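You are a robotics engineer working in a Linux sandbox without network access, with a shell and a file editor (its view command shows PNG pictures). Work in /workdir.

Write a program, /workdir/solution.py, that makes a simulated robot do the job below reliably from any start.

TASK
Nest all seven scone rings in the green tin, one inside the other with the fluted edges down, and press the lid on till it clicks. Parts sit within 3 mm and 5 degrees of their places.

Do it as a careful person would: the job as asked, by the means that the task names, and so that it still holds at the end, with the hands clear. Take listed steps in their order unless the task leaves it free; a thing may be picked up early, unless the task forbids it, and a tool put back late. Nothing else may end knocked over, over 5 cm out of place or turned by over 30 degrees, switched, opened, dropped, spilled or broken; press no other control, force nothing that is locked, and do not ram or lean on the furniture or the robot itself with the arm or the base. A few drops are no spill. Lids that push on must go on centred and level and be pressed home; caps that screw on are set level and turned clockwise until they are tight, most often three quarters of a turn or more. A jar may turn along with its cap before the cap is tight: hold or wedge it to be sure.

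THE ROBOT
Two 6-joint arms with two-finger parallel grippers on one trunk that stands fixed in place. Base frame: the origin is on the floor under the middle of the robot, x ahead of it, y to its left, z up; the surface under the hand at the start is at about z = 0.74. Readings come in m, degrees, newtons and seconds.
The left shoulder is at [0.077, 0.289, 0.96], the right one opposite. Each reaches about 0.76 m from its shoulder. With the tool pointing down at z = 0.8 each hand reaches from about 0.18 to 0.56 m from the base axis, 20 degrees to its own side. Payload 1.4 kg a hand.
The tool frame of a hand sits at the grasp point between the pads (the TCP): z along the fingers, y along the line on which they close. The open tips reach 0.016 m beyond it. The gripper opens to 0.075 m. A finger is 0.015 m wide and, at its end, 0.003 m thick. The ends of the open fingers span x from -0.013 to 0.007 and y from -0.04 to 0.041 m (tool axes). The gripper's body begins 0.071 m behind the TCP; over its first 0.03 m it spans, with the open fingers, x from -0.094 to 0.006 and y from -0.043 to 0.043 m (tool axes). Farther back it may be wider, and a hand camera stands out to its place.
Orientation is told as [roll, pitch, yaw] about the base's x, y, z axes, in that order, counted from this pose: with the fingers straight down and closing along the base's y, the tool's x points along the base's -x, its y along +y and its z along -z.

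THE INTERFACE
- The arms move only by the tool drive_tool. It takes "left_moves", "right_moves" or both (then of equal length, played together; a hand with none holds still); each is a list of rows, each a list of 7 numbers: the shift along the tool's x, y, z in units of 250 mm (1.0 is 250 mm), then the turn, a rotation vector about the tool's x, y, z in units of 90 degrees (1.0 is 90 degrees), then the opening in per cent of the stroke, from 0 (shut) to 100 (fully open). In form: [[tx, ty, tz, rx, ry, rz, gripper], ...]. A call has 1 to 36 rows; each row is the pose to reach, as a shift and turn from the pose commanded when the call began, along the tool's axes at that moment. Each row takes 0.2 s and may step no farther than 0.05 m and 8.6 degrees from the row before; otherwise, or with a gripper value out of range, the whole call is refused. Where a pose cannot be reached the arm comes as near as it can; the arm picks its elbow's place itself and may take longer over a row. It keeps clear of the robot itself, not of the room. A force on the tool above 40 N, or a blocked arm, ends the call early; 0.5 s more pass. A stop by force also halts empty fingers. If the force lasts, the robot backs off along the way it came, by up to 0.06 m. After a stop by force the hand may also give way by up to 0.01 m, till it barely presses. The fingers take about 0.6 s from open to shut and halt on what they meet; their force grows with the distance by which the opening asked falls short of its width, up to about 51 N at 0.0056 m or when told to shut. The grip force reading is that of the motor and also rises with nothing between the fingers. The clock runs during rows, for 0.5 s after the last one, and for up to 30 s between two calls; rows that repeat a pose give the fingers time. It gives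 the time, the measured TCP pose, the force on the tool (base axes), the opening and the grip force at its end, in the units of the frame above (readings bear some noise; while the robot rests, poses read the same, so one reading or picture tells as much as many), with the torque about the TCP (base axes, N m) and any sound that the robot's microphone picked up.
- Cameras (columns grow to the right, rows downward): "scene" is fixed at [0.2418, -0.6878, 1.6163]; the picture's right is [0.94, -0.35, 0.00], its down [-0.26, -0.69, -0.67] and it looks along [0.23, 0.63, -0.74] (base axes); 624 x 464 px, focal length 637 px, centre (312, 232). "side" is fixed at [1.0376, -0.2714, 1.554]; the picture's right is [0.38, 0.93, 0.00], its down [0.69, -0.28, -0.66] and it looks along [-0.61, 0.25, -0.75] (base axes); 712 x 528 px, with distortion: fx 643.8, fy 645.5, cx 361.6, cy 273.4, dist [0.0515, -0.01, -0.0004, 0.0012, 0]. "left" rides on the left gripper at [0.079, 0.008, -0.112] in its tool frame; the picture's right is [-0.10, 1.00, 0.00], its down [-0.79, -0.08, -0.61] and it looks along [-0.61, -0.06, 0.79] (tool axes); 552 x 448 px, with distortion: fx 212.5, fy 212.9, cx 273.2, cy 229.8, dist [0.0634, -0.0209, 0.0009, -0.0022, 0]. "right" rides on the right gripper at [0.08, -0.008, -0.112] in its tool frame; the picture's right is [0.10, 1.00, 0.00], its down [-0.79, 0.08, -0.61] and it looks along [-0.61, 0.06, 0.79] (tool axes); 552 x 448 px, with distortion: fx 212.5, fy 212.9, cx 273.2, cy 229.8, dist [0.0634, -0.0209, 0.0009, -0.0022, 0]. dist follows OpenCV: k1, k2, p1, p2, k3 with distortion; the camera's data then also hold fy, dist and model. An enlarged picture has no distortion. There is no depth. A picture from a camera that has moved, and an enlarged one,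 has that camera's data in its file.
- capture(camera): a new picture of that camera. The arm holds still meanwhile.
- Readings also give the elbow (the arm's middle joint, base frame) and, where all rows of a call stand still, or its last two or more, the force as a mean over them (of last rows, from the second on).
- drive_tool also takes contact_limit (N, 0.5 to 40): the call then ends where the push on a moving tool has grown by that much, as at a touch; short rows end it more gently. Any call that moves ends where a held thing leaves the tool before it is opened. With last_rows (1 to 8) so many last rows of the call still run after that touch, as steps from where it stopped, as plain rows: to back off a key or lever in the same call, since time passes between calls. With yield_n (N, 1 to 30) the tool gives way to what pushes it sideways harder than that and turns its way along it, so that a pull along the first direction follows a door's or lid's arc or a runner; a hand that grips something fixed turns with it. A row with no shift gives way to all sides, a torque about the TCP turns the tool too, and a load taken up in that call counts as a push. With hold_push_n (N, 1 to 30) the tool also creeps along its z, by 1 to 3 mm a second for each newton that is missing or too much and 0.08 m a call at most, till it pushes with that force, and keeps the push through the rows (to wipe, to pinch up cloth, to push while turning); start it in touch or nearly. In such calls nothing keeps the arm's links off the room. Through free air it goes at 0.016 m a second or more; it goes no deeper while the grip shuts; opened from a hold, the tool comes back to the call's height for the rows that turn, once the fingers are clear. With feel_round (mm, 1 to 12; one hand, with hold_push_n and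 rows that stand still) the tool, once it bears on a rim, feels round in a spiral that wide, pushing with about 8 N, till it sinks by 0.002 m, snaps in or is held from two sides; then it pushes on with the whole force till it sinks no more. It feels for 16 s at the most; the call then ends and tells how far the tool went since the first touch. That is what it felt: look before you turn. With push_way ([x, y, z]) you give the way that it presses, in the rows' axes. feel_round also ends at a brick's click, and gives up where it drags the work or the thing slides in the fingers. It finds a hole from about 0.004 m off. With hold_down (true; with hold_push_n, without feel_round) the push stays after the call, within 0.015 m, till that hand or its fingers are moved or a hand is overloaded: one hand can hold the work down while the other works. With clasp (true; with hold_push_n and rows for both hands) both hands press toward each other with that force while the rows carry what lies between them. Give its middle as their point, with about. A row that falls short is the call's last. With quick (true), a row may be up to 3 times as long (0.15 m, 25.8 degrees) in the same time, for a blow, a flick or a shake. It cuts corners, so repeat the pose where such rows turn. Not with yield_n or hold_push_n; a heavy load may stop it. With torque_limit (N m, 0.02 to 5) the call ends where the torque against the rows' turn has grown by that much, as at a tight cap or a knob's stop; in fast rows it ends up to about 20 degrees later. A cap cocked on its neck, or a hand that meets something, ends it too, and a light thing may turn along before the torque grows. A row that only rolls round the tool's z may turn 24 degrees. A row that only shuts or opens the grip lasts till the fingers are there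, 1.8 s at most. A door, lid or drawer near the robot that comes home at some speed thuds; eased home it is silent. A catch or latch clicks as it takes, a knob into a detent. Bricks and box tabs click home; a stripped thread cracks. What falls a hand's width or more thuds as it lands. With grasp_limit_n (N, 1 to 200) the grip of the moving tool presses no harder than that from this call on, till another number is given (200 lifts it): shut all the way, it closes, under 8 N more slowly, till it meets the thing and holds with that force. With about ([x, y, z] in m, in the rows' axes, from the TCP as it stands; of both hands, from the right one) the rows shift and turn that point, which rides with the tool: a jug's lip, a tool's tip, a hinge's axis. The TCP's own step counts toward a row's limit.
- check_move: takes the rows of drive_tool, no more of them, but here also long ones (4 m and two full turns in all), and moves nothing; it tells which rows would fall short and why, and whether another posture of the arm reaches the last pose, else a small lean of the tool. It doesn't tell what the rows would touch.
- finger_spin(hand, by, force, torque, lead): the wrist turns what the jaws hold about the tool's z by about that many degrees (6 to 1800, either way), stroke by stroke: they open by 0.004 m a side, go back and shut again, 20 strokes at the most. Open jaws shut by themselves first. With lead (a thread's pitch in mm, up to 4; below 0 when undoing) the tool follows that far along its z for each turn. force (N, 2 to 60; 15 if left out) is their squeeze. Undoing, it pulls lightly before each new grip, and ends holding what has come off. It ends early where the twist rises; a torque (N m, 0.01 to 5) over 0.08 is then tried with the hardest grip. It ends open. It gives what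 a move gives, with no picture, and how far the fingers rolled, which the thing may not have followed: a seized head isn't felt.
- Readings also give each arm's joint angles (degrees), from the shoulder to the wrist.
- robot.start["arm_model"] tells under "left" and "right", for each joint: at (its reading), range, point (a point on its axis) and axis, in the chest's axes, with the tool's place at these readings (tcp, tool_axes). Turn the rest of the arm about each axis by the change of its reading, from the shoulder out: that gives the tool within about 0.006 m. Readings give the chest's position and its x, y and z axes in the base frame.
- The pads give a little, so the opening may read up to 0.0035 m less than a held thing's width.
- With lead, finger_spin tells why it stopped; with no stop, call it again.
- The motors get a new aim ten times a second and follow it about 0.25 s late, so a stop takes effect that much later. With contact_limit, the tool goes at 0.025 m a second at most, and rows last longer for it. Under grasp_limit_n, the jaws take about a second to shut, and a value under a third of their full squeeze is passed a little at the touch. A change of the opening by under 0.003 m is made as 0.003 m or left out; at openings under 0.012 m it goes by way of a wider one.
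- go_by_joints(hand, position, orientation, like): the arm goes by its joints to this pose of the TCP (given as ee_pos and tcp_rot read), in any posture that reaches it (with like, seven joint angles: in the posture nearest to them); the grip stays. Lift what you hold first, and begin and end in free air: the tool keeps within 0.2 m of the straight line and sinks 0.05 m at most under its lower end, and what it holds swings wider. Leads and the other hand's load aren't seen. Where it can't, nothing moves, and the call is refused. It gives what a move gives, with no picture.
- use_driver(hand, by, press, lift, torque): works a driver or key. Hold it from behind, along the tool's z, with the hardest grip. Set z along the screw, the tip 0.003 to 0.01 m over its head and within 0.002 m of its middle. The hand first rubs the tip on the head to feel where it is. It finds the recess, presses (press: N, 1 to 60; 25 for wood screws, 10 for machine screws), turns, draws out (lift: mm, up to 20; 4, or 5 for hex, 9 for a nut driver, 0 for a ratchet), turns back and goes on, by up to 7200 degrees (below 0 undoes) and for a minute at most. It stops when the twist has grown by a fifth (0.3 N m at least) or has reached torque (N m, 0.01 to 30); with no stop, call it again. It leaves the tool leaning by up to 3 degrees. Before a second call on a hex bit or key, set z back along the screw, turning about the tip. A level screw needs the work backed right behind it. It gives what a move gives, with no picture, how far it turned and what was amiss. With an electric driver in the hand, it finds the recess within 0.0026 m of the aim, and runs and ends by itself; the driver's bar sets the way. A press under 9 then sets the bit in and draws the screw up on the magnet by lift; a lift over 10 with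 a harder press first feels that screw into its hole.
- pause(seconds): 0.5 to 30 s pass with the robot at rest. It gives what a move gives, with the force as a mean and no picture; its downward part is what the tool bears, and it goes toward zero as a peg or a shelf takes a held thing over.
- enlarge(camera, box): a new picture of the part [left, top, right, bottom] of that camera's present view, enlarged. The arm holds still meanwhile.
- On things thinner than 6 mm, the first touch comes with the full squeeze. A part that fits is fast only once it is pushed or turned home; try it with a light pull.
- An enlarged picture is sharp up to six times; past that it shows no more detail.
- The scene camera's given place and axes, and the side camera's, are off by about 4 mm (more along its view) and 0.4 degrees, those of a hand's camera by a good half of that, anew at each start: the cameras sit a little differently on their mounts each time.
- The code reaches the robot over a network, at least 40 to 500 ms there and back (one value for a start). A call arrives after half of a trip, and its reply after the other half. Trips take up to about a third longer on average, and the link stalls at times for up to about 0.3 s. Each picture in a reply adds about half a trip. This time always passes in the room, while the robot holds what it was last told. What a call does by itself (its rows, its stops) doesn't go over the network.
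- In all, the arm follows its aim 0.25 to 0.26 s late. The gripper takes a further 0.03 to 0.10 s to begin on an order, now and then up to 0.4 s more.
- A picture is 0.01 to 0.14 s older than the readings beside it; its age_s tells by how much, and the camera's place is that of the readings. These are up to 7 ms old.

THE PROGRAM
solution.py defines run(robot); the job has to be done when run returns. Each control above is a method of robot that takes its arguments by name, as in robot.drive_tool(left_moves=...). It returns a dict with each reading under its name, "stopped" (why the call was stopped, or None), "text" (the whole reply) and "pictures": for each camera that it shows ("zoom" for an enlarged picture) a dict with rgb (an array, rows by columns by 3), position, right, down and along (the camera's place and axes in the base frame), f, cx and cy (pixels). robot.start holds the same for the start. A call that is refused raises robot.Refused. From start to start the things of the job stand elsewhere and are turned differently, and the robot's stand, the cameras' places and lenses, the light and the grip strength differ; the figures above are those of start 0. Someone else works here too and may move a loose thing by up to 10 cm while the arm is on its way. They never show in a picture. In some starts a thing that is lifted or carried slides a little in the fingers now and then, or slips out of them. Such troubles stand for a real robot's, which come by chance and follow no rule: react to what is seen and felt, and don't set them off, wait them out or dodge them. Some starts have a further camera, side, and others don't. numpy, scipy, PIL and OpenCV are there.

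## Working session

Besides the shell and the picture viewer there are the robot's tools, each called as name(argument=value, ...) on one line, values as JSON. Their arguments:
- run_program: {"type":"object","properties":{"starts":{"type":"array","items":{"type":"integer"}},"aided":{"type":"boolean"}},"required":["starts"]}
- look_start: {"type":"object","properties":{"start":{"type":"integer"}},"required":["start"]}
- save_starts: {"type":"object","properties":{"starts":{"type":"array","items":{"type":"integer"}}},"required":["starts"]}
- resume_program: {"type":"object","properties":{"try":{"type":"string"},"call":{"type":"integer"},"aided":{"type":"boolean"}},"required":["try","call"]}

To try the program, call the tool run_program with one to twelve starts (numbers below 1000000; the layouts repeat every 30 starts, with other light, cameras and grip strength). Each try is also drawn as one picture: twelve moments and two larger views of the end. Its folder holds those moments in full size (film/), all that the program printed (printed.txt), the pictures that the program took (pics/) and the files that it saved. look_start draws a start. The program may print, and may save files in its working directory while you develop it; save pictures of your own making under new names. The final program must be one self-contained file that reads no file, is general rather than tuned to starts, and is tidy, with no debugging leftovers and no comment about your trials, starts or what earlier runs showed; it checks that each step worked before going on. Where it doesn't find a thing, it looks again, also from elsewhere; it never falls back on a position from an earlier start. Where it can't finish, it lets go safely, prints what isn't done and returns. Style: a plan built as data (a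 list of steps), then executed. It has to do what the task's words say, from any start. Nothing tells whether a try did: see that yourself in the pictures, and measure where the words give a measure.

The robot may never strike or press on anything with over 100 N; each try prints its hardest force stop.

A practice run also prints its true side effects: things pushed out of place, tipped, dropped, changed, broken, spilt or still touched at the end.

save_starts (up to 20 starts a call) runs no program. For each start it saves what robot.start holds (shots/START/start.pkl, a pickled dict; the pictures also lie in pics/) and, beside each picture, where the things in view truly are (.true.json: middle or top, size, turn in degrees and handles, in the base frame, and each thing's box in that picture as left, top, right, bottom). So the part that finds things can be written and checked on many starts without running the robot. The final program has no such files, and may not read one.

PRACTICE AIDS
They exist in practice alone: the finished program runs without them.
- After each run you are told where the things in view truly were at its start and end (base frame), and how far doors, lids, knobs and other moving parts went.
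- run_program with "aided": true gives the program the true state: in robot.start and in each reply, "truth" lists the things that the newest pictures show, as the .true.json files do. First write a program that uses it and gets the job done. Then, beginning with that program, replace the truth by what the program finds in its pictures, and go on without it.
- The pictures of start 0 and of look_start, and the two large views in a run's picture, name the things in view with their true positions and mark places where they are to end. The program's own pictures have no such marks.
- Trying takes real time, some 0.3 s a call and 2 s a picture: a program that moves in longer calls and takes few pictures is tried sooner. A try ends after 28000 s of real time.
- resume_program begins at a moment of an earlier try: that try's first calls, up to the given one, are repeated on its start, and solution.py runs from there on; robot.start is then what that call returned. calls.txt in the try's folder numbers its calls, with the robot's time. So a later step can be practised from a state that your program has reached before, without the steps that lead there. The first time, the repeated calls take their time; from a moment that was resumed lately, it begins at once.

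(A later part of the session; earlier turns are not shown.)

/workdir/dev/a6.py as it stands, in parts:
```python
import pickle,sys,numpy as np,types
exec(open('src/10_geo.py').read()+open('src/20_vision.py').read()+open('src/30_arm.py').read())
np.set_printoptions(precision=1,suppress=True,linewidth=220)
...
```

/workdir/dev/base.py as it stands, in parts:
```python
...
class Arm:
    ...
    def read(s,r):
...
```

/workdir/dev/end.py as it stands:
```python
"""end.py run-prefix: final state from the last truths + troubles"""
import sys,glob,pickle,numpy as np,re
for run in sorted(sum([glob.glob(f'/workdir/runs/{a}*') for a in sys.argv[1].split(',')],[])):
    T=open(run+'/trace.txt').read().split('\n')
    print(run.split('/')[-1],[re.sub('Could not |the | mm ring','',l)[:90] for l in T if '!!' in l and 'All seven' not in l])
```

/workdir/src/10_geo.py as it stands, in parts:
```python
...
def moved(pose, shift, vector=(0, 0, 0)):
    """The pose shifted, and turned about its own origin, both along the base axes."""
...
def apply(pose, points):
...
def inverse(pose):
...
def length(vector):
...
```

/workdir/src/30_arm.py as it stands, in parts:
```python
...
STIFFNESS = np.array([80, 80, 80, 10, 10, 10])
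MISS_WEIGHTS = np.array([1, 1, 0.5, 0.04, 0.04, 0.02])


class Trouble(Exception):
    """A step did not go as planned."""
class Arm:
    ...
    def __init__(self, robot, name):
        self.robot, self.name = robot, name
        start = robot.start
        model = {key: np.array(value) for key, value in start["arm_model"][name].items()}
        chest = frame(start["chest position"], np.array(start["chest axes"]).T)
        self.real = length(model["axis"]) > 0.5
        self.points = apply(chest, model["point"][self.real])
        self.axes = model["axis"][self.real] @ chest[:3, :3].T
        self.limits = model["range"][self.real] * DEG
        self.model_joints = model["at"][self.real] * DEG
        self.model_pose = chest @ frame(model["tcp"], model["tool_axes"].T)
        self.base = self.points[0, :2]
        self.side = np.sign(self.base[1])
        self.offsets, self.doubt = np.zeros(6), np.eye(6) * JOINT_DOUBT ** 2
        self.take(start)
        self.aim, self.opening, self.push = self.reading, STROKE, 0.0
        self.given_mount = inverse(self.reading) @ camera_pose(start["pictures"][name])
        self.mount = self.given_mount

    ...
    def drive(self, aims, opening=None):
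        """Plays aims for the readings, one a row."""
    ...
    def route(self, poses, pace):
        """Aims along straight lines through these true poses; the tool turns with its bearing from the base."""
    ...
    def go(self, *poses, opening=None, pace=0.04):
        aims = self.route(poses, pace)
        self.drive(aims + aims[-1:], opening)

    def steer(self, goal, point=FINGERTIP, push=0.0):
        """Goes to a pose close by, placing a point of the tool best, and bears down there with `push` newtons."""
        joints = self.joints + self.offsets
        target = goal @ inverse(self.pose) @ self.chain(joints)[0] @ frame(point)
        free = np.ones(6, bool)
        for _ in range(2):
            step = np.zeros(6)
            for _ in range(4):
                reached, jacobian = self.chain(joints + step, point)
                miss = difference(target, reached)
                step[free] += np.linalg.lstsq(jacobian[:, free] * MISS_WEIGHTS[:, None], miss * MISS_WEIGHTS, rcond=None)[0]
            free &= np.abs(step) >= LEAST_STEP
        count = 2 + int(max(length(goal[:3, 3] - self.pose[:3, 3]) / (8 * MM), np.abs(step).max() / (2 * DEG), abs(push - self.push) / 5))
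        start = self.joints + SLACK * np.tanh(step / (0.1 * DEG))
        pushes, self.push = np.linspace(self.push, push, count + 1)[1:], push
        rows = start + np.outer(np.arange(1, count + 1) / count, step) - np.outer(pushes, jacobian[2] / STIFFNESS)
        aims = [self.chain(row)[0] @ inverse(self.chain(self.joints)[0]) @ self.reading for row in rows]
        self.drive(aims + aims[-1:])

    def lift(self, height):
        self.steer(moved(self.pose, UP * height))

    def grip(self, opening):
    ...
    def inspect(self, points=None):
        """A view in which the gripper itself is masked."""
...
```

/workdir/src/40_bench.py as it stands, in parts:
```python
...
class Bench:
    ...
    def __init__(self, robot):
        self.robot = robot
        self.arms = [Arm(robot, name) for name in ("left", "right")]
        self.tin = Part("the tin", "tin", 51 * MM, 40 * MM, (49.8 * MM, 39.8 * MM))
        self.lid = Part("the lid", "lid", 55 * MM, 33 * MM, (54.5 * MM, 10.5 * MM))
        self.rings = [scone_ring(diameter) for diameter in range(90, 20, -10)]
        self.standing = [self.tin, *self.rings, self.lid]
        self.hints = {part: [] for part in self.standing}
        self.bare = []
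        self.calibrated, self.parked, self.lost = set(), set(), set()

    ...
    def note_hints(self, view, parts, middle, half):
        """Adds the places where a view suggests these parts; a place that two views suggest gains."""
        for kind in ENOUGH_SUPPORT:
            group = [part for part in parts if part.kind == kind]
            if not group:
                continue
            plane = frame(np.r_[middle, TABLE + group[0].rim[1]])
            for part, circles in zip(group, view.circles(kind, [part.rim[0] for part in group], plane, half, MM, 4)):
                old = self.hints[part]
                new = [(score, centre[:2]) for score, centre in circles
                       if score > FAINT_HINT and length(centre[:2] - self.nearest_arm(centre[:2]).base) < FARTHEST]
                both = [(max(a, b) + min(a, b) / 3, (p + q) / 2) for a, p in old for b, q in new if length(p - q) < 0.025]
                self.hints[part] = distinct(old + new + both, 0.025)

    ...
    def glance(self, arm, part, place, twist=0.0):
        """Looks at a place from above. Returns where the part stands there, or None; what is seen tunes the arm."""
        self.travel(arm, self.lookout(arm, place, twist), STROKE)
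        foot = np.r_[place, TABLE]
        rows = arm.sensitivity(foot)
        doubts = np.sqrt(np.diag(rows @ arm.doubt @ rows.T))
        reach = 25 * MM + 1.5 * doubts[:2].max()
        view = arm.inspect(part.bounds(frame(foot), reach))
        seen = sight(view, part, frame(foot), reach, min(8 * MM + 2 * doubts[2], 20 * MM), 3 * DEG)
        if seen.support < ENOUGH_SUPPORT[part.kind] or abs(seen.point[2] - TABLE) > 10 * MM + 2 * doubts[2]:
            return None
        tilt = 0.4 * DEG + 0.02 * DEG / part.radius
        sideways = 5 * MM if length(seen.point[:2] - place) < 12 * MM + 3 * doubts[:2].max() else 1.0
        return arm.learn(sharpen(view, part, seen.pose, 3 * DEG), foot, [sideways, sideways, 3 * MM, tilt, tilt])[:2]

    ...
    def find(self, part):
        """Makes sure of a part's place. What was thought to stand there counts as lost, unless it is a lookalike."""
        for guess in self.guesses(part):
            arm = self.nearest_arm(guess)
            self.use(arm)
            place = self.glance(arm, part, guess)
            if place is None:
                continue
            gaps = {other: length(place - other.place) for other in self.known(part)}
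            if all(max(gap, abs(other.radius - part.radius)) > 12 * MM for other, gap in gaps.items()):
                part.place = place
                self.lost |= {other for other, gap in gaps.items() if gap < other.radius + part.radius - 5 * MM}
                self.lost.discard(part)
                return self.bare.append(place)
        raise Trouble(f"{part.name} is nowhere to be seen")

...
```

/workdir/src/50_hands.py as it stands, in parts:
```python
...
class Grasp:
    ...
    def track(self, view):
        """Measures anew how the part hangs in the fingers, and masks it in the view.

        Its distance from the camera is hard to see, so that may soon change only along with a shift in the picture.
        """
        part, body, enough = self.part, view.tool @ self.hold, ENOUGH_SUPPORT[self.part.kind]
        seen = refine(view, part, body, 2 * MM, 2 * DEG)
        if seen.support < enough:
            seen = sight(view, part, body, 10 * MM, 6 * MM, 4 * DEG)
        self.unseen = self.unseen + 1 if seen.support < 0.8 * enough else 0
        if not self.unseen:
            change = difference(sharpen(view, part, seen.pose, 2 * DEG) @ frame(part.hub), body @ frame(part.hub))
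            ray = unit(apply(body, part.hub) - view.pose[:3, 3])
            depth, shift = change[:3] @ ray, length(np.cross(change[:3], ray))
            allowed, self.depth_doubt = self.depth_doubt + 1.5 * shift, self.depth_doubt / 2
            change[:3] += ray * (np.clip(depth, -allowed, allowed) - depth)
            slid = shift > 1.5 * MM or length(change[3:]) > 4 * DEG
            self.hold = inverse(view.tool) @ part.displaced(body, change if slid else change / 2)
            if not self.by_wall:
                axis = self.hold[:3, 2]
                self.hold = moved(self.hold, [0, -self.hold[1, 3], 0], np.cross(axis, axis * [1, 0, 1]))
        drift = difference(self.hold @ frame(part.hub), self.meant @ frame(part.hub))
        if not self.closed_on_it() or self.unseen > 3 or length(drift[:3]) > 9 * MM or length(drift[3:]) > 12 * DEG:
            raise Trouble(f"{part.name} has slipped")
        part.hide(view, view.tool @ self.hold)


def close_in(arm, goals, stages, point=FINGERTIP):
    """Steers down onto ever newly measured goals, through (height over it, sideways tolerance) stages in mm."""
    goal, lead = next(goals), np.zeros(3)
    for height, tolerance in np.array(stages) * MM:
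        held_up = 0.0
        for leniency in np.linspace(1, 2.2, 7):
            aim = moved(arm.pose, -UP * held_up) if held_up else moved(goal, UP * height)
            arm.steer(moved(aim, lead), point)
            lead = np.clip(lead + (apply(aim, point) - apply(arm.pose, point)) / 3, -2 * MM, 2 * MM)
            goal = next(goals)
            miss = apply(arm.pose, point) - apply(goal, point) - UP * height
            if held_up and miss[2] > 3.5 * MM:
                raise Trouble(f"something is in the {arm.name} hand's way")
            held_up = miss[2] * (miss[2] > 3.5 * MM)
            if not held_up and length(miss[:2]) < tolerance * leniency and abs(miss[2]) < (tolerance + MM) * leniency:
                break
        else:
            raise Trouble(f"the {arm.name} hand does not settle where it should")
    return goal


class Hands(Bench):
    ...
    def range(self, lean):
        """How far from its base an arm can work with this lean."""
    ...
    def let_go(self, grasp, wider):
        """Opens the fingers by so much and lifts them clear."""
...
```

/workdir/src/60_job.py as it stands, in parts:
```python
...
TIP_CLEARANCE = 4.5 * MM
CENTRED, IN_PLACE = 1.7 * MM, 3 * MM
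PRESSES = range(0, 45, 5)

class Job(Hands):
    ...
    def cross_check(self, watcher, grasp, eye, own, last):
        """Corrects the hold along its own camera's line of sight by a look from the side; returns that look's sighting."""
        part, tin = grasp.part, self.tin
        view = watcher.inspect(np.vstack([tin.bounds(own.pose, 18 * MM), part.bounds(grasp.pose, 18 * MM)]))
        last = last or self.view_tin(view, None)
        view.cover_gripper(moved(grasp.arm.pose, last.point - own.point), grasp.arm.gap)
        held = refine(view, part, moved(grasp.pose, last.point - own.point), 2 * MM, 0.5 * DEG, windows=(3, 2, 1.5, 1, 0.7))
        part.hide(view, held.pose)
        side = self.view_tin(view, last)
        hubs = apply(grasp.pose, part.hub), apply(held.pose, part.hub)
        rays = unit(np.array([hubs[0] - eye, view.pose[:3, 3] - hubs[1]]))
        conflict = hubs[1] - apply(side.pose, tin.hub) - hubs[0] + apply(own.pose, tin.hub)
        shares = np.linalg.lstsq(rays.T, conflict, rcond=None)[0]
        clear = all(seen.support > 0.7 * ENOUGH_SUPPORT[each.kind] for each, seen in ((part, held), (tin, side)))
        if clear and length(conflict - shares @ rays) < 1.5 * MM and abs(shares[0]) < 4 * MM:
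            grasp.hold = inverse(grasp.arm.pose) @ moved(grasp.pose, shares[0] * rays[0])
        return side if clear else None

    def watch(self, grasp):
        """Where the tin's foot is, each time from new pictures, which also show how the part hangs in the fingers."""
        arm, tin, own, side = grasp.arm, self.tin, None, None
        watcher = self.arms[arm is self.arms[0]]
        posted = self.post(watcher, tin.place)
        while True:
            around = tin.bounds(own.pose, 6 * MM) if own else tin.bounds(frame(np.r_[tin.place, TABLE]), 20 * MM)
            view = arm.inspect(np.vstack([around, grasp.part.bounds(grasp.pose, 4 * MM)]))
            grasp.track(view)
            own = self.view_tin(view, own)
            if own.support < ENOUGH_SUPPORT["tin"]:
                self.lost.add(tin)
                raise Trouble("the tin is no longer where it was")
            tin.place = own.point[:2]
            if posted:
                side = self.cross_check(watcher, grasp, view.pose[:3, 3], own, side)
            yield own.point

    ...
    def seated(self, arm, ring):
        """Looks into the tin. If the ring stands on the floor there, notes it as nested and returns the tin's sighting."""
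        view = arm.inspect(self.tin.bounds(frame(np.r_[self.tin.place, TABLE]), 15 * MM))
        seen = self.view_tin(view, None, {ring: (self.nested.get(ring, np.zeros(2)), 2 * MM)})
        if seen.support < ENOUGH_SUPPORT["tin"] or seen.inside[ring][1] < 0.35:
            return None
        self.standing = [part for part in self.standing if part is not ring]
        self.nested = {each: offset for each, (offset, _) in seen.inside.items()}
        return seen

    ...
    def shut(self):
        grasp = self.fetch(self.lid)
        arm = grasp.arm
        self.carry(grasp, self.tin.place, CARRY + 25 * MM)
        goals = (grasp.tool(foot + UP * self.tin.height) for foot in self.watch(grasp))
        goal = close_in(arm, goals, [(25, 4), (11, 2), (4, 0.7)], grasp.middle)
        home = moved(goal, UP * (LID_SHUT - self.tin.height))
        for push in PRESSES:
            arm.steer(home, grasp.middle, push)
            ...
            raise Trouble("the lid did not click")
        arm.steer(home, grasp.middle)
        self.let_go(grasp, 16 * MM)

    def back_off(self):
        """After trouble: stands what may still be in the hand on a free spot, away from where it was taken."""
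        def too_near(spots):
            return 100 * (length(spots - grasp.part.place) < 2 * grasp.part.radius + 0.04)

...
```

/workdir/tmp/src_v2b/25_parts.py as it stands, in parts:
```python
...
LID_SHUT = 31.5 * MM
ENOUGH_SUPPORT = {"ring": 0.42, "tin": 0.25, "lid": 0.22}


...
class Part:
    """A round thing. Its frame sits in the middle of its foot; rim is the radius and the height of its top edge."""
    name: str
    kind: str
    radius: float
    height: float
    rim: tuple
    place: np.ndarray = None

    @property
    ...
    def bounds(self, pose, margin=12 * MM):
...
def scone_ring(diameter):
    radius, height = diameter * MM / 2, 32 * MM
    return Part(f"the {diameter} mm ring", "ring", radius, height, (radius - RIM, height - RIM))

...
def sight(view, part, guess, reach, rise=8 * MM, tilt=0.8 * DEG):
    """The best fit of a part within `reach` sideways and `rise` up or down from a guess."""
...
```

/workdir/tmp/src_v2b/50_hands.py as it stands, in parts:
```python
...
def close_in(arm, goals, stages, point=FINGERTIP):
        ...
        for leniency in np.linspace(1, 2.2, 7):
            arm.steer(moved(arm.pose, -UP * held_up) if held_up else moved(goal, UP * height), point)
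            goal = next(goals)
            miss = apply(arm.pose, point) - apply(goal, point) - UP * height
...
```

```bash
cd /workdir && python - <<'E'
def sub(f,a,b,n=1):
    s=open(f).read(); assert s.count(a)==n,(f,a,s.count(a)); open(f,'w').write(s.replace(a,b))
P,A,B,H,J='src/25_parts.py','src/30_arm.py','src/40_bench.py','src/50_hands.py','src/60_job.py'
# per-part bar
sub(P,'ENOUGH_SUPPORT = {"ring": 0.42, "tin": 0.25, "lid": 0.22}\n','')
sub(P,'''    """A round thing. Its frame sits in the middle of its foot; rim is the radius and the height of its top edge."""
''','''    """A round thing. Its frame sits in the middle of its foot; rim is the radius and the height of its top edge.

    A sighting of it counts if it has enough_support.
    """
''')
sub(P,"    rim: tuple\n","    rim: tuple\n    enough_support: float\n")
sub(P,'''(radius - RIM, height - RIM))''','''(radius - RIM, height - RIM), 0.48 - radius / 0.3)''')
sub(B,"(49.8 * MM, 39.8 * MM))","(49.8 * MM, 39.8 * MM), 0.25)")
sub(B,"(54.5 * MM, 10.5 * MM))","(54.5 * MM, 10.5 * MM), 0.22)")
sub(B,"for kind in ENOUGH_SUPPORT:",'for kind in ("ring", "tin", "lid"):')
sub(B,"ENOUGH_SUPPORT[part.kind]","part.enough_support",2)
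sub(B,'''        raise Trouble(f"{part.name} is nowhere to be seen")''','''        if part not in self.faint:
            self.faint.add(part)
            part.enough_support *= 0.8
        raise Trouble(f"{part.name} is nowhere to be seen")''')
sub(B,"self.calibrated, self.parked, self.lost = set(), set(), set()","self.calibrated, self.parked, self.lost, self.faint = set(), set(), set(), set()")
sub(H,"ENOUGH_SUPPORT[self.part.kind]","self.part.enough_support")
sub(J,"ENOUGH_SUPPORT[each.kind]","each.enough_support")
sub(J,'own.support < ENOUGH_SUPPORT["tin"]','own.support < tin.enough_support')
sub(J,'seen.support < ENOUGH_SUPPORT["tin"]','seen.support < self.tin.enough_support')
# lead in steer
sub(H,"    goal, lead = next(goals), np.zeros(3)\n","    goal = next(goals)\n")
sub(H,'''            aim = moved(arm.pose, -UP * held_up) if held_up else moved(goal, UP * height)
            arm.steer(moved(aim, lead), point)
            lead = np.clip(lead + (apply(aim, point) - apply(arm.pose, point)) / 3, -2 * MM, 2 * MM)
''','''            arm.steer(moved(arm.pose, -UP * held_up) if held_up else moved(goal, UP * height), point)
''')
sub(A,"        self.aim, self.opening, self.push = self.reading, STROKE, 0.0\n","        self.aim, self.opening, self.push, self.lead = self.reading, STROKE, 0.0, np.zeros(3)\n")
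sub(A,"        aims = self.route(poses, pace)\n        self.drive(aims + aims[-1:], opening)\n","        aims, self.lead = self.route(poses, pace), np.zeros(3)\n        self.drive(aims + aims[-1:], opening)\n")
sub(A,'''        """Goes to a pose close by, placing a point of the tool best, and bears down there with `push` newtons."""
''','''        """Goes to a pose close by, placing a point of the tool best, and bears down there with `push` newtons.

        It aims beyond the goal by a lead that it learns from how far it falls short.
        """
''')
sub(A,"target = goal @ inverse(self.pose)","target = moved(goal, self.lead) @ inverse(self.pose)")
sub(A,'''        self.drive(aims + aims[-1:])

    def lift''','''        self.drive(aims + aims[-1:])
        if not push:
            self.lead = np.clip(self.lead + (apply(goal, point) - apply(self.pose, point)) / 3, -MOST_LEAD, MOST_LEAD)

    def lift''')
sub(A,"MISS_WEIGHTS = np.array([1, 1, 0.5, 0.04, 0.04, 0.02])\n","MISS_WEIGHTS = np.array([1, 1, 0.5, 0.04, 0.04, 0.02])\nMOST_LEAD = 2 * MM\n")
# centring and the lid
sub(J,"CENTRED, IN_PLACE = 1.7 * MM, 3 * MM\n","CENTRED = np.array([1.3, 1.6, 2.0]) * MM\nIN_PLACE = 3 * MM\n")
sub(J,'''        for _ in range(2):
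            if length(self.nested[ring]) > CENTRED:
''','''        for near_enough in CENTRED:
            if length(self.nested[ring]) > near_enough:
''')
sub(J,'''        arm.steer(home, grasp.middle)
        self.let_go(grasp, 16 * MM)
''','''        arm.steer(home, grasp.middle)
        self.let_go(grasp, 16 * MM)
        shut = home @ grasp.hold
        seen = sight(arm.inspect(self.lid.bounds(shut)), self.lid, shut, 8 * MM, tilt=3 * DEG)
        if seen.support < 0.8 * self.lid.enough_support or length(seen.point - shut[:3, 3]) > 9 * MM:
            raise Trouble("the lid has not stayed on the tin")
''')
E
sed -i 's/(49.8 \* MM, 39.8 \* MM))/(49.8 * MM, 39.8 * MM),.25)/; s/(54.5 \* MM, 10.5 \* MM))/(54.5 * MM, 10.5 * MM),.22)/' dev/show.py; grep -n ENOUGH src/*.py dev/x_spy.py; ./mk.sh dev/x_spy.py && python tmp/lay2.py | tail -2
```

```text
29 [480. -76.] aw 9.2 best 1.0 -> [360.  40.] aw 1.4 room 33 reach [0.4, 0.45]
[467. 475. 482. 491. 500. 507. 516. 525. 533. 542. 551. 560. 568. 577. 586. 595. 604. 612. 621. 630. 637. 646. 655. 662. 670. 677.]
```

run_program(starts=[128,158,154,132,156,118,145,110,112,113,109,125], aided=true)

```text
start 128: the program ran to its end; ended at 738 s after 714 calls; force stops 0; side effects: none; picture: runs/031_start128/film.png
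truly, at the start (base frame, m): green ring tin middle [0.592, 0.326, 0.76], turned -145.0 degrees; fluted scone ring middle [0.387, 0.265, 0.756], turned -157.0 degrees; fluted scone ring middle [0.469, 0.463, 0.756], turned 75.0 degrees; fluted scone ring middle [0.538, 0.12, 0.756], turned 99.0 degrees; fluted scone ring middle [0.274, 0.268, 0.756], turned -150.0 degrees; fluted scone ring middle [0.621, 0.196, 0.756], turned 50.0 degrees; fluted scone ring middle [0.396, 0.582, 0.756], turned 155.0 degrees; fluted scone ring middle [0.752, 0.112, 0.756], turned 45.0 degrees; green tin lid middle [0.292, 0.468, 0.757], turned 161.0 degrees
truly, at the end (base frame, m): green ring tin middle [0.496, 0.301, 0.76], turned -148.0 degrees; fluted scone ring middle [0.387, 0.265, 0.756], turned -157.0 degrees; fluted scone ring middle [0.469, 0.463, 0.756], turned 75.0 degrees; fluted scone ring middle [0.443, 0.145, 0.756], turned 94.0 degrees; fluted scone ring middle [0.274, 0.268, 0.756], turned -150.0 degrees; fluted scone ring middle [0.452, 0.18, 0.772], turned 31.0 degrees; fluted scone ring middle [0.497, 0.301, 0.76], turned 115.0 degrees; fluted scone ring middle [0.497, 0.301, 0.76], turned 56.0 degrees; green tin lid middle [0.292, 0.468, 0.757], turned 161.0 degrees
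271 Could not nest the 70 mm ring: the 70 mm ring is no longer where it was.
357 Could not nest the 70 mm ring: the 70 mm ring is nowhere to be seen.
445 Could not nest the 70 mm ring: the 70 mm ring is nowhere to be seen.
537 Could not nest the 70 mm ring: the 70 mm ring is nowhere to be seen.
625 Could not nest the 70 mm ring: the 70 mm ring is nowhere to be seen.
713 Could not nest the 70 mm ring: the 70 mm ring is nowhere to be seen.
714 Not done: nest the 70 mm ring; centre the 70 mm ring; nest the 60 mm ring; centre the 60 mm ring; nest the 50

start 158: the program ran to its end; ended at 914 s after 601 calls; force stops 0; side effects: none; picture: runs/031_start158/film.png
truly, at the start (base frame, m): green ring tin middle [0.592, 0.326, 0.76], turned -145.0 degrees; fluted scone ring middle [0.387, 0.265, 0.756], turned -157.0 degrees; fluted scone ring middle [0.469, 0.463, 0.756], turned 75.0 degrees; fluted scone ring middle [0.538, 0.12, 0.756], turned 99.0 degrees; fluted scone ring middle [0.274, 0.268, 0.756], turned -150.0 degrees; fluted scone ring middle [0.621, 0.196, 0.756], turned 50.0 degrees; fluted scone ring middle [0.396, 0.582, 0.756], turned 155.0 degrees; fluted scone ring middle [0.752, 0.112, 0.756], turned 45.0 degrees; green tin lid middle [0.292, 0.468, 0.757], turned 161.0 degrees
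truly, at the end (base frame, m): green ring tin middle [0.497, 0.318, 0.76], turned -158.0 degrees; fluted scone ring middle [0.498, 0.318, 0.76], turned -146.0 degrees; fluted scone ring middle [0.498, 0.318, 0.76], turned 56.0 degrees; fluted scone ring middle [0.496, 0.318, 0.76], turned 122.0 degrees; fluted scone ring middle [0.497, 0.317, 0.76], turned -131.0 degrees; fluted scone ring middle [0.497, 0.317, 0.76], turned 51.0 degrees; fluted scone ring middle [0.497, 0.316, 0.76], turned 105.0 degrees; fluted scone ring middle [0.496, 0.316, 0.76], turned 51.0 degrees; green tin lid middle [0.497, 0.318, 0.788], turned 129.0 degrees
558 Could not press the lid on: the left arm stopped short (stopped in row 8 (left hand): the held thing left the 
601 All seven rings are nested in the tin and the lid has clicked on.

start 154: the program ran to its end; ended at 697 s after 532 calls; force stops 0; side effects: none; picture: runs/031_start154/film.png
truly, at the start (base frame, m): green ring tin middle [0.73, 0.188, 0.76], turned -153.0 degrees; fluted scone ring middle [0.318, 0.161, 0.756], turned 145.0 degrees; fluted scone ring middle [0.505, 0.45, 0.756], turned 55.0 degrees; fluted scone ring middle [0.564, 0.232, 0.756], turned 49.0 degrees; fluted scone ring middle [0.231, 0.33, 0.756], turned 50.0 degrees; fluted scone ring middle [0.381, 0.278, 0.756], turned 132.0 degrees; fluted scone ring middle [0.388, 0.463, 0.756], turned -151.0 degrees; fluted scone ring middle [0.553, 0.056, 0.756], turned -114.0 degrees; green tin lid middle [0.294, 0.557, 0.757], turned -148.0 degrees
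truly, at the end (base frame, m): green ring tin middle [0.476, 0.164, 0.76], turned -162.0 degrees; fluted scone ring middle [0.477, 0.163, 0.76], turned 155.0 degrees; fluted scone ring middle [0.477, 0.165, 0.76], turned 17.0 degrees; fluted scone ring middle [0.478, 0.163, 0.76], turned 38.0 degrees; fluted scone ring middle [0.478, 0.164, 0.76], turned 60.0 degrees; fluted scone ring middle [0.477, 0.164, 0.76], turned 117.0 degrees; fluted scone ring middle [0.477, 0.163, 0.76], turned 160.0 degrees; fluted scone ring middle [0.478, 0.163, 0.76], turned -104.0 degrees; green tin lid middle [0.476, 0.164, 0.788], turned 143.0 degrees
142 Could not nest the 90 mm ring: something is in the left hand's way.
284 Could not nest the 60 mm ring: the left arm stopped short (out of reach).
532 All seven rings are nested in the tin and the lid has clicked on.

start 132: the program ran to its end; ended at 660 s after 576 calls; force stops 0; side effects: none; picture: runs/031_start132/film.png
truly, at the start (base frame, m): green ring tin middle [0.432, 0.346, 0.76], turned 36.0 degrees; fluted scone ring middle [0.489, 0.055, 0.756], turned -13.0 degrees; fluted scone ring middle [0.203, 0.425, 0.756], turned 168.0 degrees; fluted scone ring middle [0.576, 0.045, 0.756], turned 70.0 degrees; fluted scone ring middle [0.239, 0.239, 0.756], turned -166.0 degrees; fluted scone ring middle [0.486, 0.219, 0.756], turned -28.0 degrees; fluted scone ring middle [0.342, 0.168, 0.756], turned -146.0 degrees; fluted scone ring middle [0.664, 0.153, 0.756], turned -167.0 degrees; green tin lid middle [0.316, 0.49, 0.757], turned -107.0 degrees; leaflet middle [0.63, 0.452, 0.873], turned -43.0 degrees
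truly, at the end (base frame, m): green ring tin middle [0.432, 0.347, 0.76], turned 36.0 degrees; fluted scone ring middle [0.432, 0.347, 0.76], turned 23.0 degrees; fluted scone ring middle [0.432, 0.348, 0.76], turned 135.0 degrees; fluted scone ring middle [0.433, 0.348, 0.76], turned 103.0 degrees; fluted scone ring middle [0.431, 0.347, 0.76], turned -101.0 degrees; fluted scone ring middle [0.432, 0.347, 0.76], turned -7.0 degrees; fluted scone ring middle [0.432, 0.347, 0.76], turned -114.0 degrees; fluted scone ring middle [0.432, 0.347, 0.76], turned -147.0 degrees; green tin lid middle [0.432, 0.347, 0.788], turned -136.0 degrees; leaflet middle [0.63, 0.452, 0.873], turned -43.0 degrees
576 All seven rings are nested in the tin and the lid has clicked on.

start 156: the program ran to its end; ended at 558 s after 487 calls; force stops 0; side effects: none; picture: runs/031_start156/film.png
truly, at the start (base frame, m): green ring tin middle [0.298, 0.147, 0.76], turned -92.0 degrees; fluted scone ring middle [0.422, 0.209, 0.756], turned -135.0 degrees; fluted scone ring middle [0.298, 0.467, 0.756], turned 118.0 degrees; fluted scone ring middle [0.482, 0.096, 0.756], turned 40.0 degrees; fluted scone ring middle [0.537, 0.247, 0.756], turned -148.0 degrees; fluted scone ring middle [0.433, 0.337, 0.756], turned 133.0 degrees; fluted scone ring middle [0.468, 0.457, 0.756], turned -35.0 degrees; fluted scone ring middle [0.685, 0.2, 0.756], turned -47.0 degrees; green tin lid middle [0.295, 0.627, 0.757], turned 130.0 degrees
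truly, at the end (base frame, m): green ring tin middle [0.298, 0.146, 0.76], turned -92.0 degrees; fluted scone ring middle [0.297, 0.147, 0.76], turned -154.0 degrees; fluted scone ring middle [0.297, 0.147, 0.76], turned 45.0 degrees; fluted scone ring middle [0.297, 0.146, 0.76], turned 32.0 degrees; fluted scone ring middle [0.298, 0.146, 0.76], turned -177.0 degrees; fluted scone ring middle [0.297, 0.147, 0.76], turned 93.0 degrees; fluted scone ring middle [0.296, 0.146, 0.76], turned -88.0 degrees; fluted scone ring middle [0.297, 0.146, 0.76], turned -69.0 degrees; green tin lid middle [0.298, 0.146, 0.788], turned 40.0 degrees
164 Could not nest the 80 mm ring: the 80 mm ring is no longer where it was.
487 All seven rings are nested in the tin and the lid has clicked on.

start 118: the program ran to its end; ended at 537 s after 502 calls; force stops 0; side effects: none; picture: runs/031_start118/film.png
truly, at the start (base frame, m): green ring tin middle [0.316, 0.404, 0.76], turned 24.0 degrees; fluted scone ring middle [0.321, 0.184, 0.756], turned -87.0 degrees; fluted scone ring middle [0.41, 0.307, 0.756], turned -89.0 degrees; fluted scone ring middle [0.534, -0.027, 0.756], turned 32.0 degrees; fluted scone ring middle [0.426, 0.468, 0.756], turned 33.0 degrees; fluted scone ring middle [0.485, 0.363, 0.756], turned -130.0 degrees; fluted scone ring middle [0.472, 0.101, 0.756], turned 19.0 degrees; fluted scone ring middle [0.581, 0.221, 0.756], turned 136.0 degrees; green tin lid middle [0.29, 0.652, 0.757], turned -52.0 degrees; leaflet middle [0.65, 0.473, 0.873], turned -45.0 degrees
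truly, at the end (base frame, m): green ring tin middle [0.316, 0.404, 0.76], turned 24.0 degrees; fluted scone ring middle [0.324, 0.406, 0.76], turned -38.0 degrees; fluted scone ring middle [0.321, 0.405, 0.76], turned -68.0 degrees; fluted scone ring middle [0.318, 0.404, 0.76], turned 96.0 degrees; fluted scone ring middle [0.316, 0.405, 0.76], turned 32.0 degrees; fluted scone ring middle [0.318, 0.404, 0.76], turned -119.0 degrees; fluted scone ring middle [0.317, 0.404, 0.76], turned 69.0 degrees; fluted scone ring middle [0.317, 0.404, 0.76], turned 172.0 degrees; green tin lid middle [0.316, 0.404, 0.788], turned -87.0 degrees; leaflet middle [0.65, 0.473, 0.873], turned -45.0 degrees
433 Could not centre the 30 mm ring: the 30 mm ring does not show clearly in the tin.
436 Could not centre the 30 mm ring: the 30 mm ring does not show clearly in the tin.
451 Could not press the lid on: the left arm stopped short (stopped in row 7 (left hand): the held thing left the 
502 Not done: centre the 30 mm ring.

start 145: the program ran to its end; ended at 825 s after 623 calls; force stops 0; side effects: none; picture: runs/031_start145/film.png
truly, at the start (base frame, m): green ring tin middle [0.458, -0.015, 0.76], turned 128.0 degrees; fluted scone ring middle [0.499, -0.136, 0.756], turned -105.0 degrees; fluted scone ring middle [0.608, 0.026, 0.756], turned -61.0 degrees; fluted scone ring middle [0.496, -0.313, 0.756], turned -11.0 degrees; fluted scone ring middle [0.412, 0.119, 0.756], turned 74.0 degrees; fluted scone ring middle [0.609, -0.153, 0.756], turned 34.0 degrees; fluted scone ring middle [0.529, 0.151, 0.756], turned -157.0 degrees; fluted scone ring middle [0.336, -0.234, 0.756], turned 45.0 degrees; green tin lid middle [0.615, 0.331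, 0.757], turned 37.0 degrees; spare oven door middle [0.497, -0.573, 0.78], turned -90.0 degrees; black pivot nut middle [0.421, -0.682, 0.797], turned -90.0 degrees; brass keeper nut middle [0.389, -0.732, 0.8], turned -90.0 degrees; latch keeper middle [0.421, -0.732, 0.784], turned -90.0 degrees; brass keeper nut middle [0.453, -0.732, 0.8], turned -90.0 degrees; new latch middle [0.421, -0.738, 0.799], turned -90.0 degrees
truly, at the end (base frame, m): green ring tin middle [0.384, -0.013, 0.76], turned 162.0 degrees; fluted scone ring middle [0.383, -0.014, 0.76], turned -87.0 degrees; fluted scone ring middle [0.383, -0.014, 0.76], turned -79.0 degrees; fluted scone ring middle [0.385, -0.013, 0.76], turned 32.0 degrees; fluted scone ring middle [0.384, -0.014, 0.76], turned 53.0 degrees; fluted scone ring middle [0.384, -0.013, 0.76], turned 66.0 degrees; fluted scone ring middle [0.384, -0.014, 0.76], turned 176.0 degrees; fluted scone ring middle [0.384, -0.013, 0.76], turned 79.0 degrees; green tin lid middle [0.384, -0.013, 0.788], turned -12.0 degrees; black pivot nut middle [0.421, -0.682, 0.797], turned -90.0 degrees; spare oven door middle [0.497, -0.573, 0.78], turned -90.0 degrees; brass keeper nut middle [0.389, -0.732, 0.8], turned -90.0 degrees; latch keeper middle [0.421, -0.732, 0.784], turned -90.0 degrees; brass keeper nut middle [0.453, -0.732, 0.8], turned -90.0 degrees; new latch middle [0.421, -0.738, 0.799], turned -90.0 degrees
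72 Could not stand the tin within easy reach: the tin is no longer where it was.
290 Could not nest the 60 mm ring: the left arm stopped short (stopped in row 5 (left hand): the held thing left t
623 All seven rings are nested in the tin and the lid has clicked on.

start 110: the program ran to its end; ended at 534 s after 527 calls; force stops 0; side effects: none; picture: runs/031_start110/film.png
truly, at the start (base frame, m): green ring tin middle [0.293, 0.062, 0.76], turned -110.0 degrees; fluted scone ring middle [0.617, 0.048, 0.756], turned -111.0 degrees; fluted scone ring middle [0.425, 0.203, 0.756], turned -5.0 degrees; fluted scone ring middle [0.439, 0.049, 0.756], turned -127.0 degrees; fluted scone ring middle [0.326, 0.196, 0.756], turned -52.0 degrees; fluted scone ring middle [0.499, -0.051, 0.756], turned 148.0 degrees; fluted scone ring middle [0.571, 0.138, 0.756], turned 170.0 degrees; fluted scone ring middle [0.471, -0.174, 0.756], turned -87.0 degrees; green tin lid middle [0.662, 0.273, 0.757], turned 159.0 degrees; spare oven door middle [0.497, -0.573, 0.78], turned -90.0 degrees; black pivot nut middle [0.421, -0.682, 0.797], turned -90.0 degrees; brass keeper nut middle [0.389, -0.732, 0.8], turned -90.0 degrees; latch keeper middle [0.421, -0.732, 0.784], turned -90.0 degrees; brass keeper nut middle [0.453, -0.732, 0.8], turned -90.0 degrees; new latch middle [0.421, -0.738, 0.799], turned -90.0 degrees
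truly, at the end (base frame, m): green ring tin middle [0.293, 0.062, 0.76], turned -110.0 degrees; fluted scone ring middle [0.293, 0.061, 0.76], turned -128.0 degrees; fluted scone ring middle [0.292, 0.063, 0.76], turned -36.0 degrees; fluted scone ring middle [0.292, 0.062, 0.76], turned -140.0 degrees; fluted scone ring middle [0.292, 0.061, 0.76], turned -77.0 degrees; fluted scone ring middle [0.293, 0.062, 0.76], turned 176.0 degrees; fluted scone ring middle [0.293, 0.061, 0.76], turned 138.0 degrees; fluted scone ring middle [0.292, 0.062, 0.76], turned -34.0 degrees; green tin lid middle [0.293, 0.062, 0.788], turned 114.0 degrees; black pivot nut middle [0.421, -0.682, 0.797], turned -90.0 degrees; spare oven door middle [0.497, -0.573, 0.78], turned -90.0 degrees; brass keeper nut middle [0.389, -0.732, 0.8], turned -90.0 degrees; latch keeper middle [0.421, -0.732, 0.784], turned -90.0 degrees; brass keeper nut middle [0.453, -0.732, 0.8], turned -90.0 degrees; new latch middle [0.421, -0.738, 0.799], turned -90.0 degrees
72 Could not nest the 90 mm ring: the 90 mm ring is no longer where it was.
527 All seven rings are nested in the tin and the lid has clicked on.

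start 112: the program ran to its end; ended at 629 s after 590 calls; force stops 0; side effects: none; picture: runs/031_start112/film.png
truly, at the start (base frame, m): green ring tin middle [0.509, 0.192, 0.76], turned -112.0 degrees; fluted scone ring middle [0.413, -0.061, 0.756], turned -34.0 degrees; fluted scone ring middle [0.327, -0.179, 0.756], turned 146.0 degrees; fluted scone ring middle [0.482, -0.137, 0.756], turned 84.0 degrees; fluted scone ring middle [0.296, -0.027, 0.756], turned 159.0 degrees; fluted scone ring middle [0.514, 0.003, 0.756], turned 63.0 degrees; fluted scone ring middle [0.312, 0.21, 0.756], turned 165.0 degrees; fluted scone ring middle [0.562, -0.246, 0.756], turned -2.0 degrees; green tin lid middle [0.5, 0.391, 0.757], turned -66.0 degrees; black pivot nut middle [0.421, -0.632, 0.797], turned -90.0 degrees; spare oven door middle [0.497, -0.523, 0.78], turned -90.0 degrees; brass keeper nut middle [0.389, -0.682, 0.8], turned -90.0 degrees; latch keeper middle [0.421, -0.682, 0.784], turned -90.0 degrees; brass keeper nut middle [0.453, -0.682, 0.8], turned -90.0 degrees; new latch middle [0.421, -0.688, 0.799], turned -90.0 degrees
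truly, at the end (base frame, m): green ring tin middle [0.498, 0.207, 0.76], turned -113.0 degrees; fluted scone ring middle [0.499, 0.207, 0.76], turned 2.0 degrees; fluted scone ring middle [0.498, 0.206, 0.76], turned -165.0 degrees; fluted scone ring middle [0.499, 0.207, 0.76], turned 121.0 degrees; fluted scone ring middle [0.498, 0.207, 0.76], turned -158.0 degrees; fluted scone ring middle [0.498, 0.206, 0.76], turned 84.0 degrees; fluted scone ring middle [0.498, 0.207, 0.76], turned 171.0 degrees; fluted scone ring middle [0.498, 0.207, 0.76], turned 65.0 degrees; green tin lid middle [0.498, 0.207, 0.788], turned -89.0 degrees; black pivot nut middle [0.421, -0.632, 0.797], turned -90.0 degrees; brass keeper nut middle [0.389, -0.682, 0.8], turned -90.0 degrees; spare oven door middle [0.497, -0.523, 0.78], turned -90.0 degrees; latch keeper middle [0.421, -0.682, 0.784], turned -90.0 degrees; new latch middle [0.421, -0.688, 0.799], turned -90.0 degrees; brass keeper nut middle [0.453, -0.682, 0.8], turned -90.0 degrees
590 All seven rings are nested in the tin and the lid has clicked on.

start 113: the program ran to its end; ended at 578 s after 553 calls; force stops 0; side effects: none; picture: runs/031_start113/film.png
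truly, at the start (base frame, m): green ring tin middle [0.582, -0.127, 0.76], turned 63.0 degrees; fluted scone ring middle [0.383, -0.134, 0.756], turned -156.0 degrees; fluted scone ring middle [0.47, -0.093, 0.756], turned -92.0 degrees; fluted scone ring middle [0.415, -0.234, 0.756], turned -31.0 degrees; fluted scone ring middle [0.366, 0.161, 0.756], turned 23.0 degrees; fluted scone ring middle [0.332, 0.0, 0.756], turned -15.0 degrees; fluted scone ring middle [0.474, 0.039, 0.756], turned -110.0 degrees; fluted scone ring middle [0.586, -0.267, 0.756], turned -171.0 degrees; green tin lid middle [0.569, 0.247, 0.757], turned 9.0 degrees; black pivot nut middle [0.421, -0.732, 0.797], turned -90.0 degrees; spare oven door middle [0.497, -0.623, 0.78], turned -90.0 degrees; brass keeper nut middle [0.389, -0.782, 0.8], turned -90.0 degrees; latch keeper middle [0.421, -0.782, 0.784], turned -90.0 degrees; brass keeper nut middle [0.453, -0.782, 0.8], turned -90.0 degrees; new latch middle [0.421, -0.788, 0.799], turned -90.0 degrees
truly, at the end (base frame, m): green ring tin middle [0.495, -0.178, 0.76], turned 59.0 degrees; fluted scone ring middle [0.494, -0.179, 0.76], turned -168.0 degrees; fluted scone ring middle [0.495, -0.178, 0.76], turned -123.0 degrees; fluted scone ring middle [0.495, -0.178, 0.76], turned -27.0 degrees; fluted scone ring middle [0.495, -0.178, 0.76], turned -18.0 degrees; fluted scone ring middle [0.495, -0.179, 0.76], turned -47.0 degrees; fluted scone ring middle [0.495, -0.178, 0.76], turned -133.0 degrees; fluted scone ring middle [0.495, -0.179, 0.76], turned -157.0 degrees; green tin lid middle [0.495, -0.178, 0.788], turned -38.0 degrees; spare oven door middle [0.497, -0.623, 0.78], turned -90.0 degrees; black pivot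 nut middle [0.421, -0.732, 0.797], turned -90.0 degrees; brass keeper nut middle [0.389, -0.782, 0.8], turned -90.0 degrees
476 Could not press the lid on: the lid is no longer where it was.
553 All seven rings are nested in the tin and the lid has clicked on.

start 109: the program ran to its end; ended at 863 s after 589 calls; force stops 0; side effects: none; picture: runs/031_start109/film.png
truly, at the start (base frame, m): green ring tin middle [0.367, -0.121, 0.76], turned -168.0 degrees; fluted scone ring middle [0.371, 0.012, 0.756], turned 105.0 degrees; fluted scone ring middle [0.479, -0.061, 0.756], turned 4.0 degrees; fluted scone ring middle [0.371, -0.241, 0.756], turned -134.0 degrees; fluted scone ring middle [0.592, 0.047, 0.756], turned -48.0 degrees; fluted scone ring middle [0.575, -0.193, 0.756], turned -156.0 degrees; fluted scone ring middle [0.457, 0.108, 0.756], turned 117.0 degrees; fluted scone ring middle [0.65, -0.347, 0.756], turned 100.0 degrees; green tin lid middle [0.61, 0.292, 0.757], turned 95.0 degrees; spare oven door middle [0.497, -0.623, 0.78], turned -90.0 degrees; black pivot nut middle [0.421, -0.732, 0.797], turned -90.0 degrees; brass keeper nut middle [0.389, -0.782, 0.8], turned -90.0 degrees; latch keeper middle [0.421, -0.782, 0.784], turned -90.0 degrees; brass keeper nut middle [0.453, -0.782, 0.8], turned -90.0 degrees; new latch middle [0.421, -0.788, 0.799], turned -90.0 degrees
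truly, at the end (base frame, m): green ring tin middle [0.369, -0.122, 0.76], turned -169.0 degrees; fluted scone ring middle [0.369, -0.123, 0.76], turned 90.0 degrees; fluted scone ring middle [0.369, -0.123, 0.76], turned 4.0 degrees; fluted scone ring middle [0.368, -0.123, 0.76], turned -115.0 degrees; fluted scone ring middle [0.368, -0.123, 0.76], turned -53.0 degrees; fluted scone ring middle [0.369, -0.123, 0.76], turned -135.0 degrees; fluted scone ring middle [0.368, -0.122, 0.76], turned 95.0 degrees; fluted scone ring middle [0.369, -0.122, 0.76], turned 137.0 degrees; green tin lid middle [0.369, -0.122, 0.788], turned 50.0 degrees; spare oven door middle [0.497, -0.623, 0.78], turned -90.0 degrees; black pivot nut middle [0.421, -0.732, 0.797], turned -90.0 degrees; brass keeper nut middle [0.389, -0.782, 0.8], turned -90.0 degrees
300 Could not nest the 60 mm ring: the 60 mm ring is no longer where it was.
589 All seven rings are nested in the tin and the lid has clicked on.

start 125: the program ran to its end; ended at 670 s after 624 calls; force stops 0; side effects: none; picture: runs/031_start125/film.png
truly, at the start (base frame, m): green ring tin middle [0.46, -0.045, 0.76], turned -4.0 degrees; fluted scone ring middle [0.334, -0.206, 0.756], turned -8.0 degrees; fluted scone ring middle [0.467, 0.059, 0.756], turned -141.0 degrees; fluted scone ring middle [0.52, -0.345, 0.756], turned -19.0 degrees; fluted scone ring middle [0.295, -0.086, 0.756], turned -49.0 degrees; fluted scone ring middle [0.603, -0.011, 0.756], turned 36.0 degrees; fluted scone ring middle [0.407, 0.245, 0.756], turned 158.0 degrees; fluted scone ring middle [0.512, -0.241, 0.756], turned 14.0 degrees; green tin lid middle [0.593, 0.292, 0.757], turned -175.0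 degrees
truly, at the end (base frame, m): green ring tin middle [0.352, 0.022, 0.76], turned 12.0 degrees; fluted scone ring middle [0.353, 0.021, 0.76], turned 20.0 degrees; fluted scone ring middle [0.352, 0.021, 0.76], turned -154.0 degrees; fluted scone ring middle [0.352, 0.021, 0.76], turned 34.0 degrees; fluted scone ring middle [0.353, 0.021, 0.76], turned -34.0 degrees; fluted scone ring middle [0.352, 0.022, 0.76], turned 61.0 degrees; fluted scone ring middle [0.352, 0.021, 0.76], turned 120.0 degrees; fluted scone ring middle [0.352, 0.022, 0.76], turned 83.0 degrees; green tin lid middle [0.352, 0.022, 0.788], turned 141.0 degrees; spare oven door middle [0.497, -0.623, 0.78], turned -90.0 degrees; black pivot nut middle [0.421, -0.732, 0.797], turned -90.0 degrees; brass keeper nut middle [0.389, -0.782, 0.8], turned -90.0 degrees
97 Could not nest the 90 mm ring: the 90 mm ring is no longer where it was.
624 All seven rings are nested in the tin and the lid has clicked on.
```

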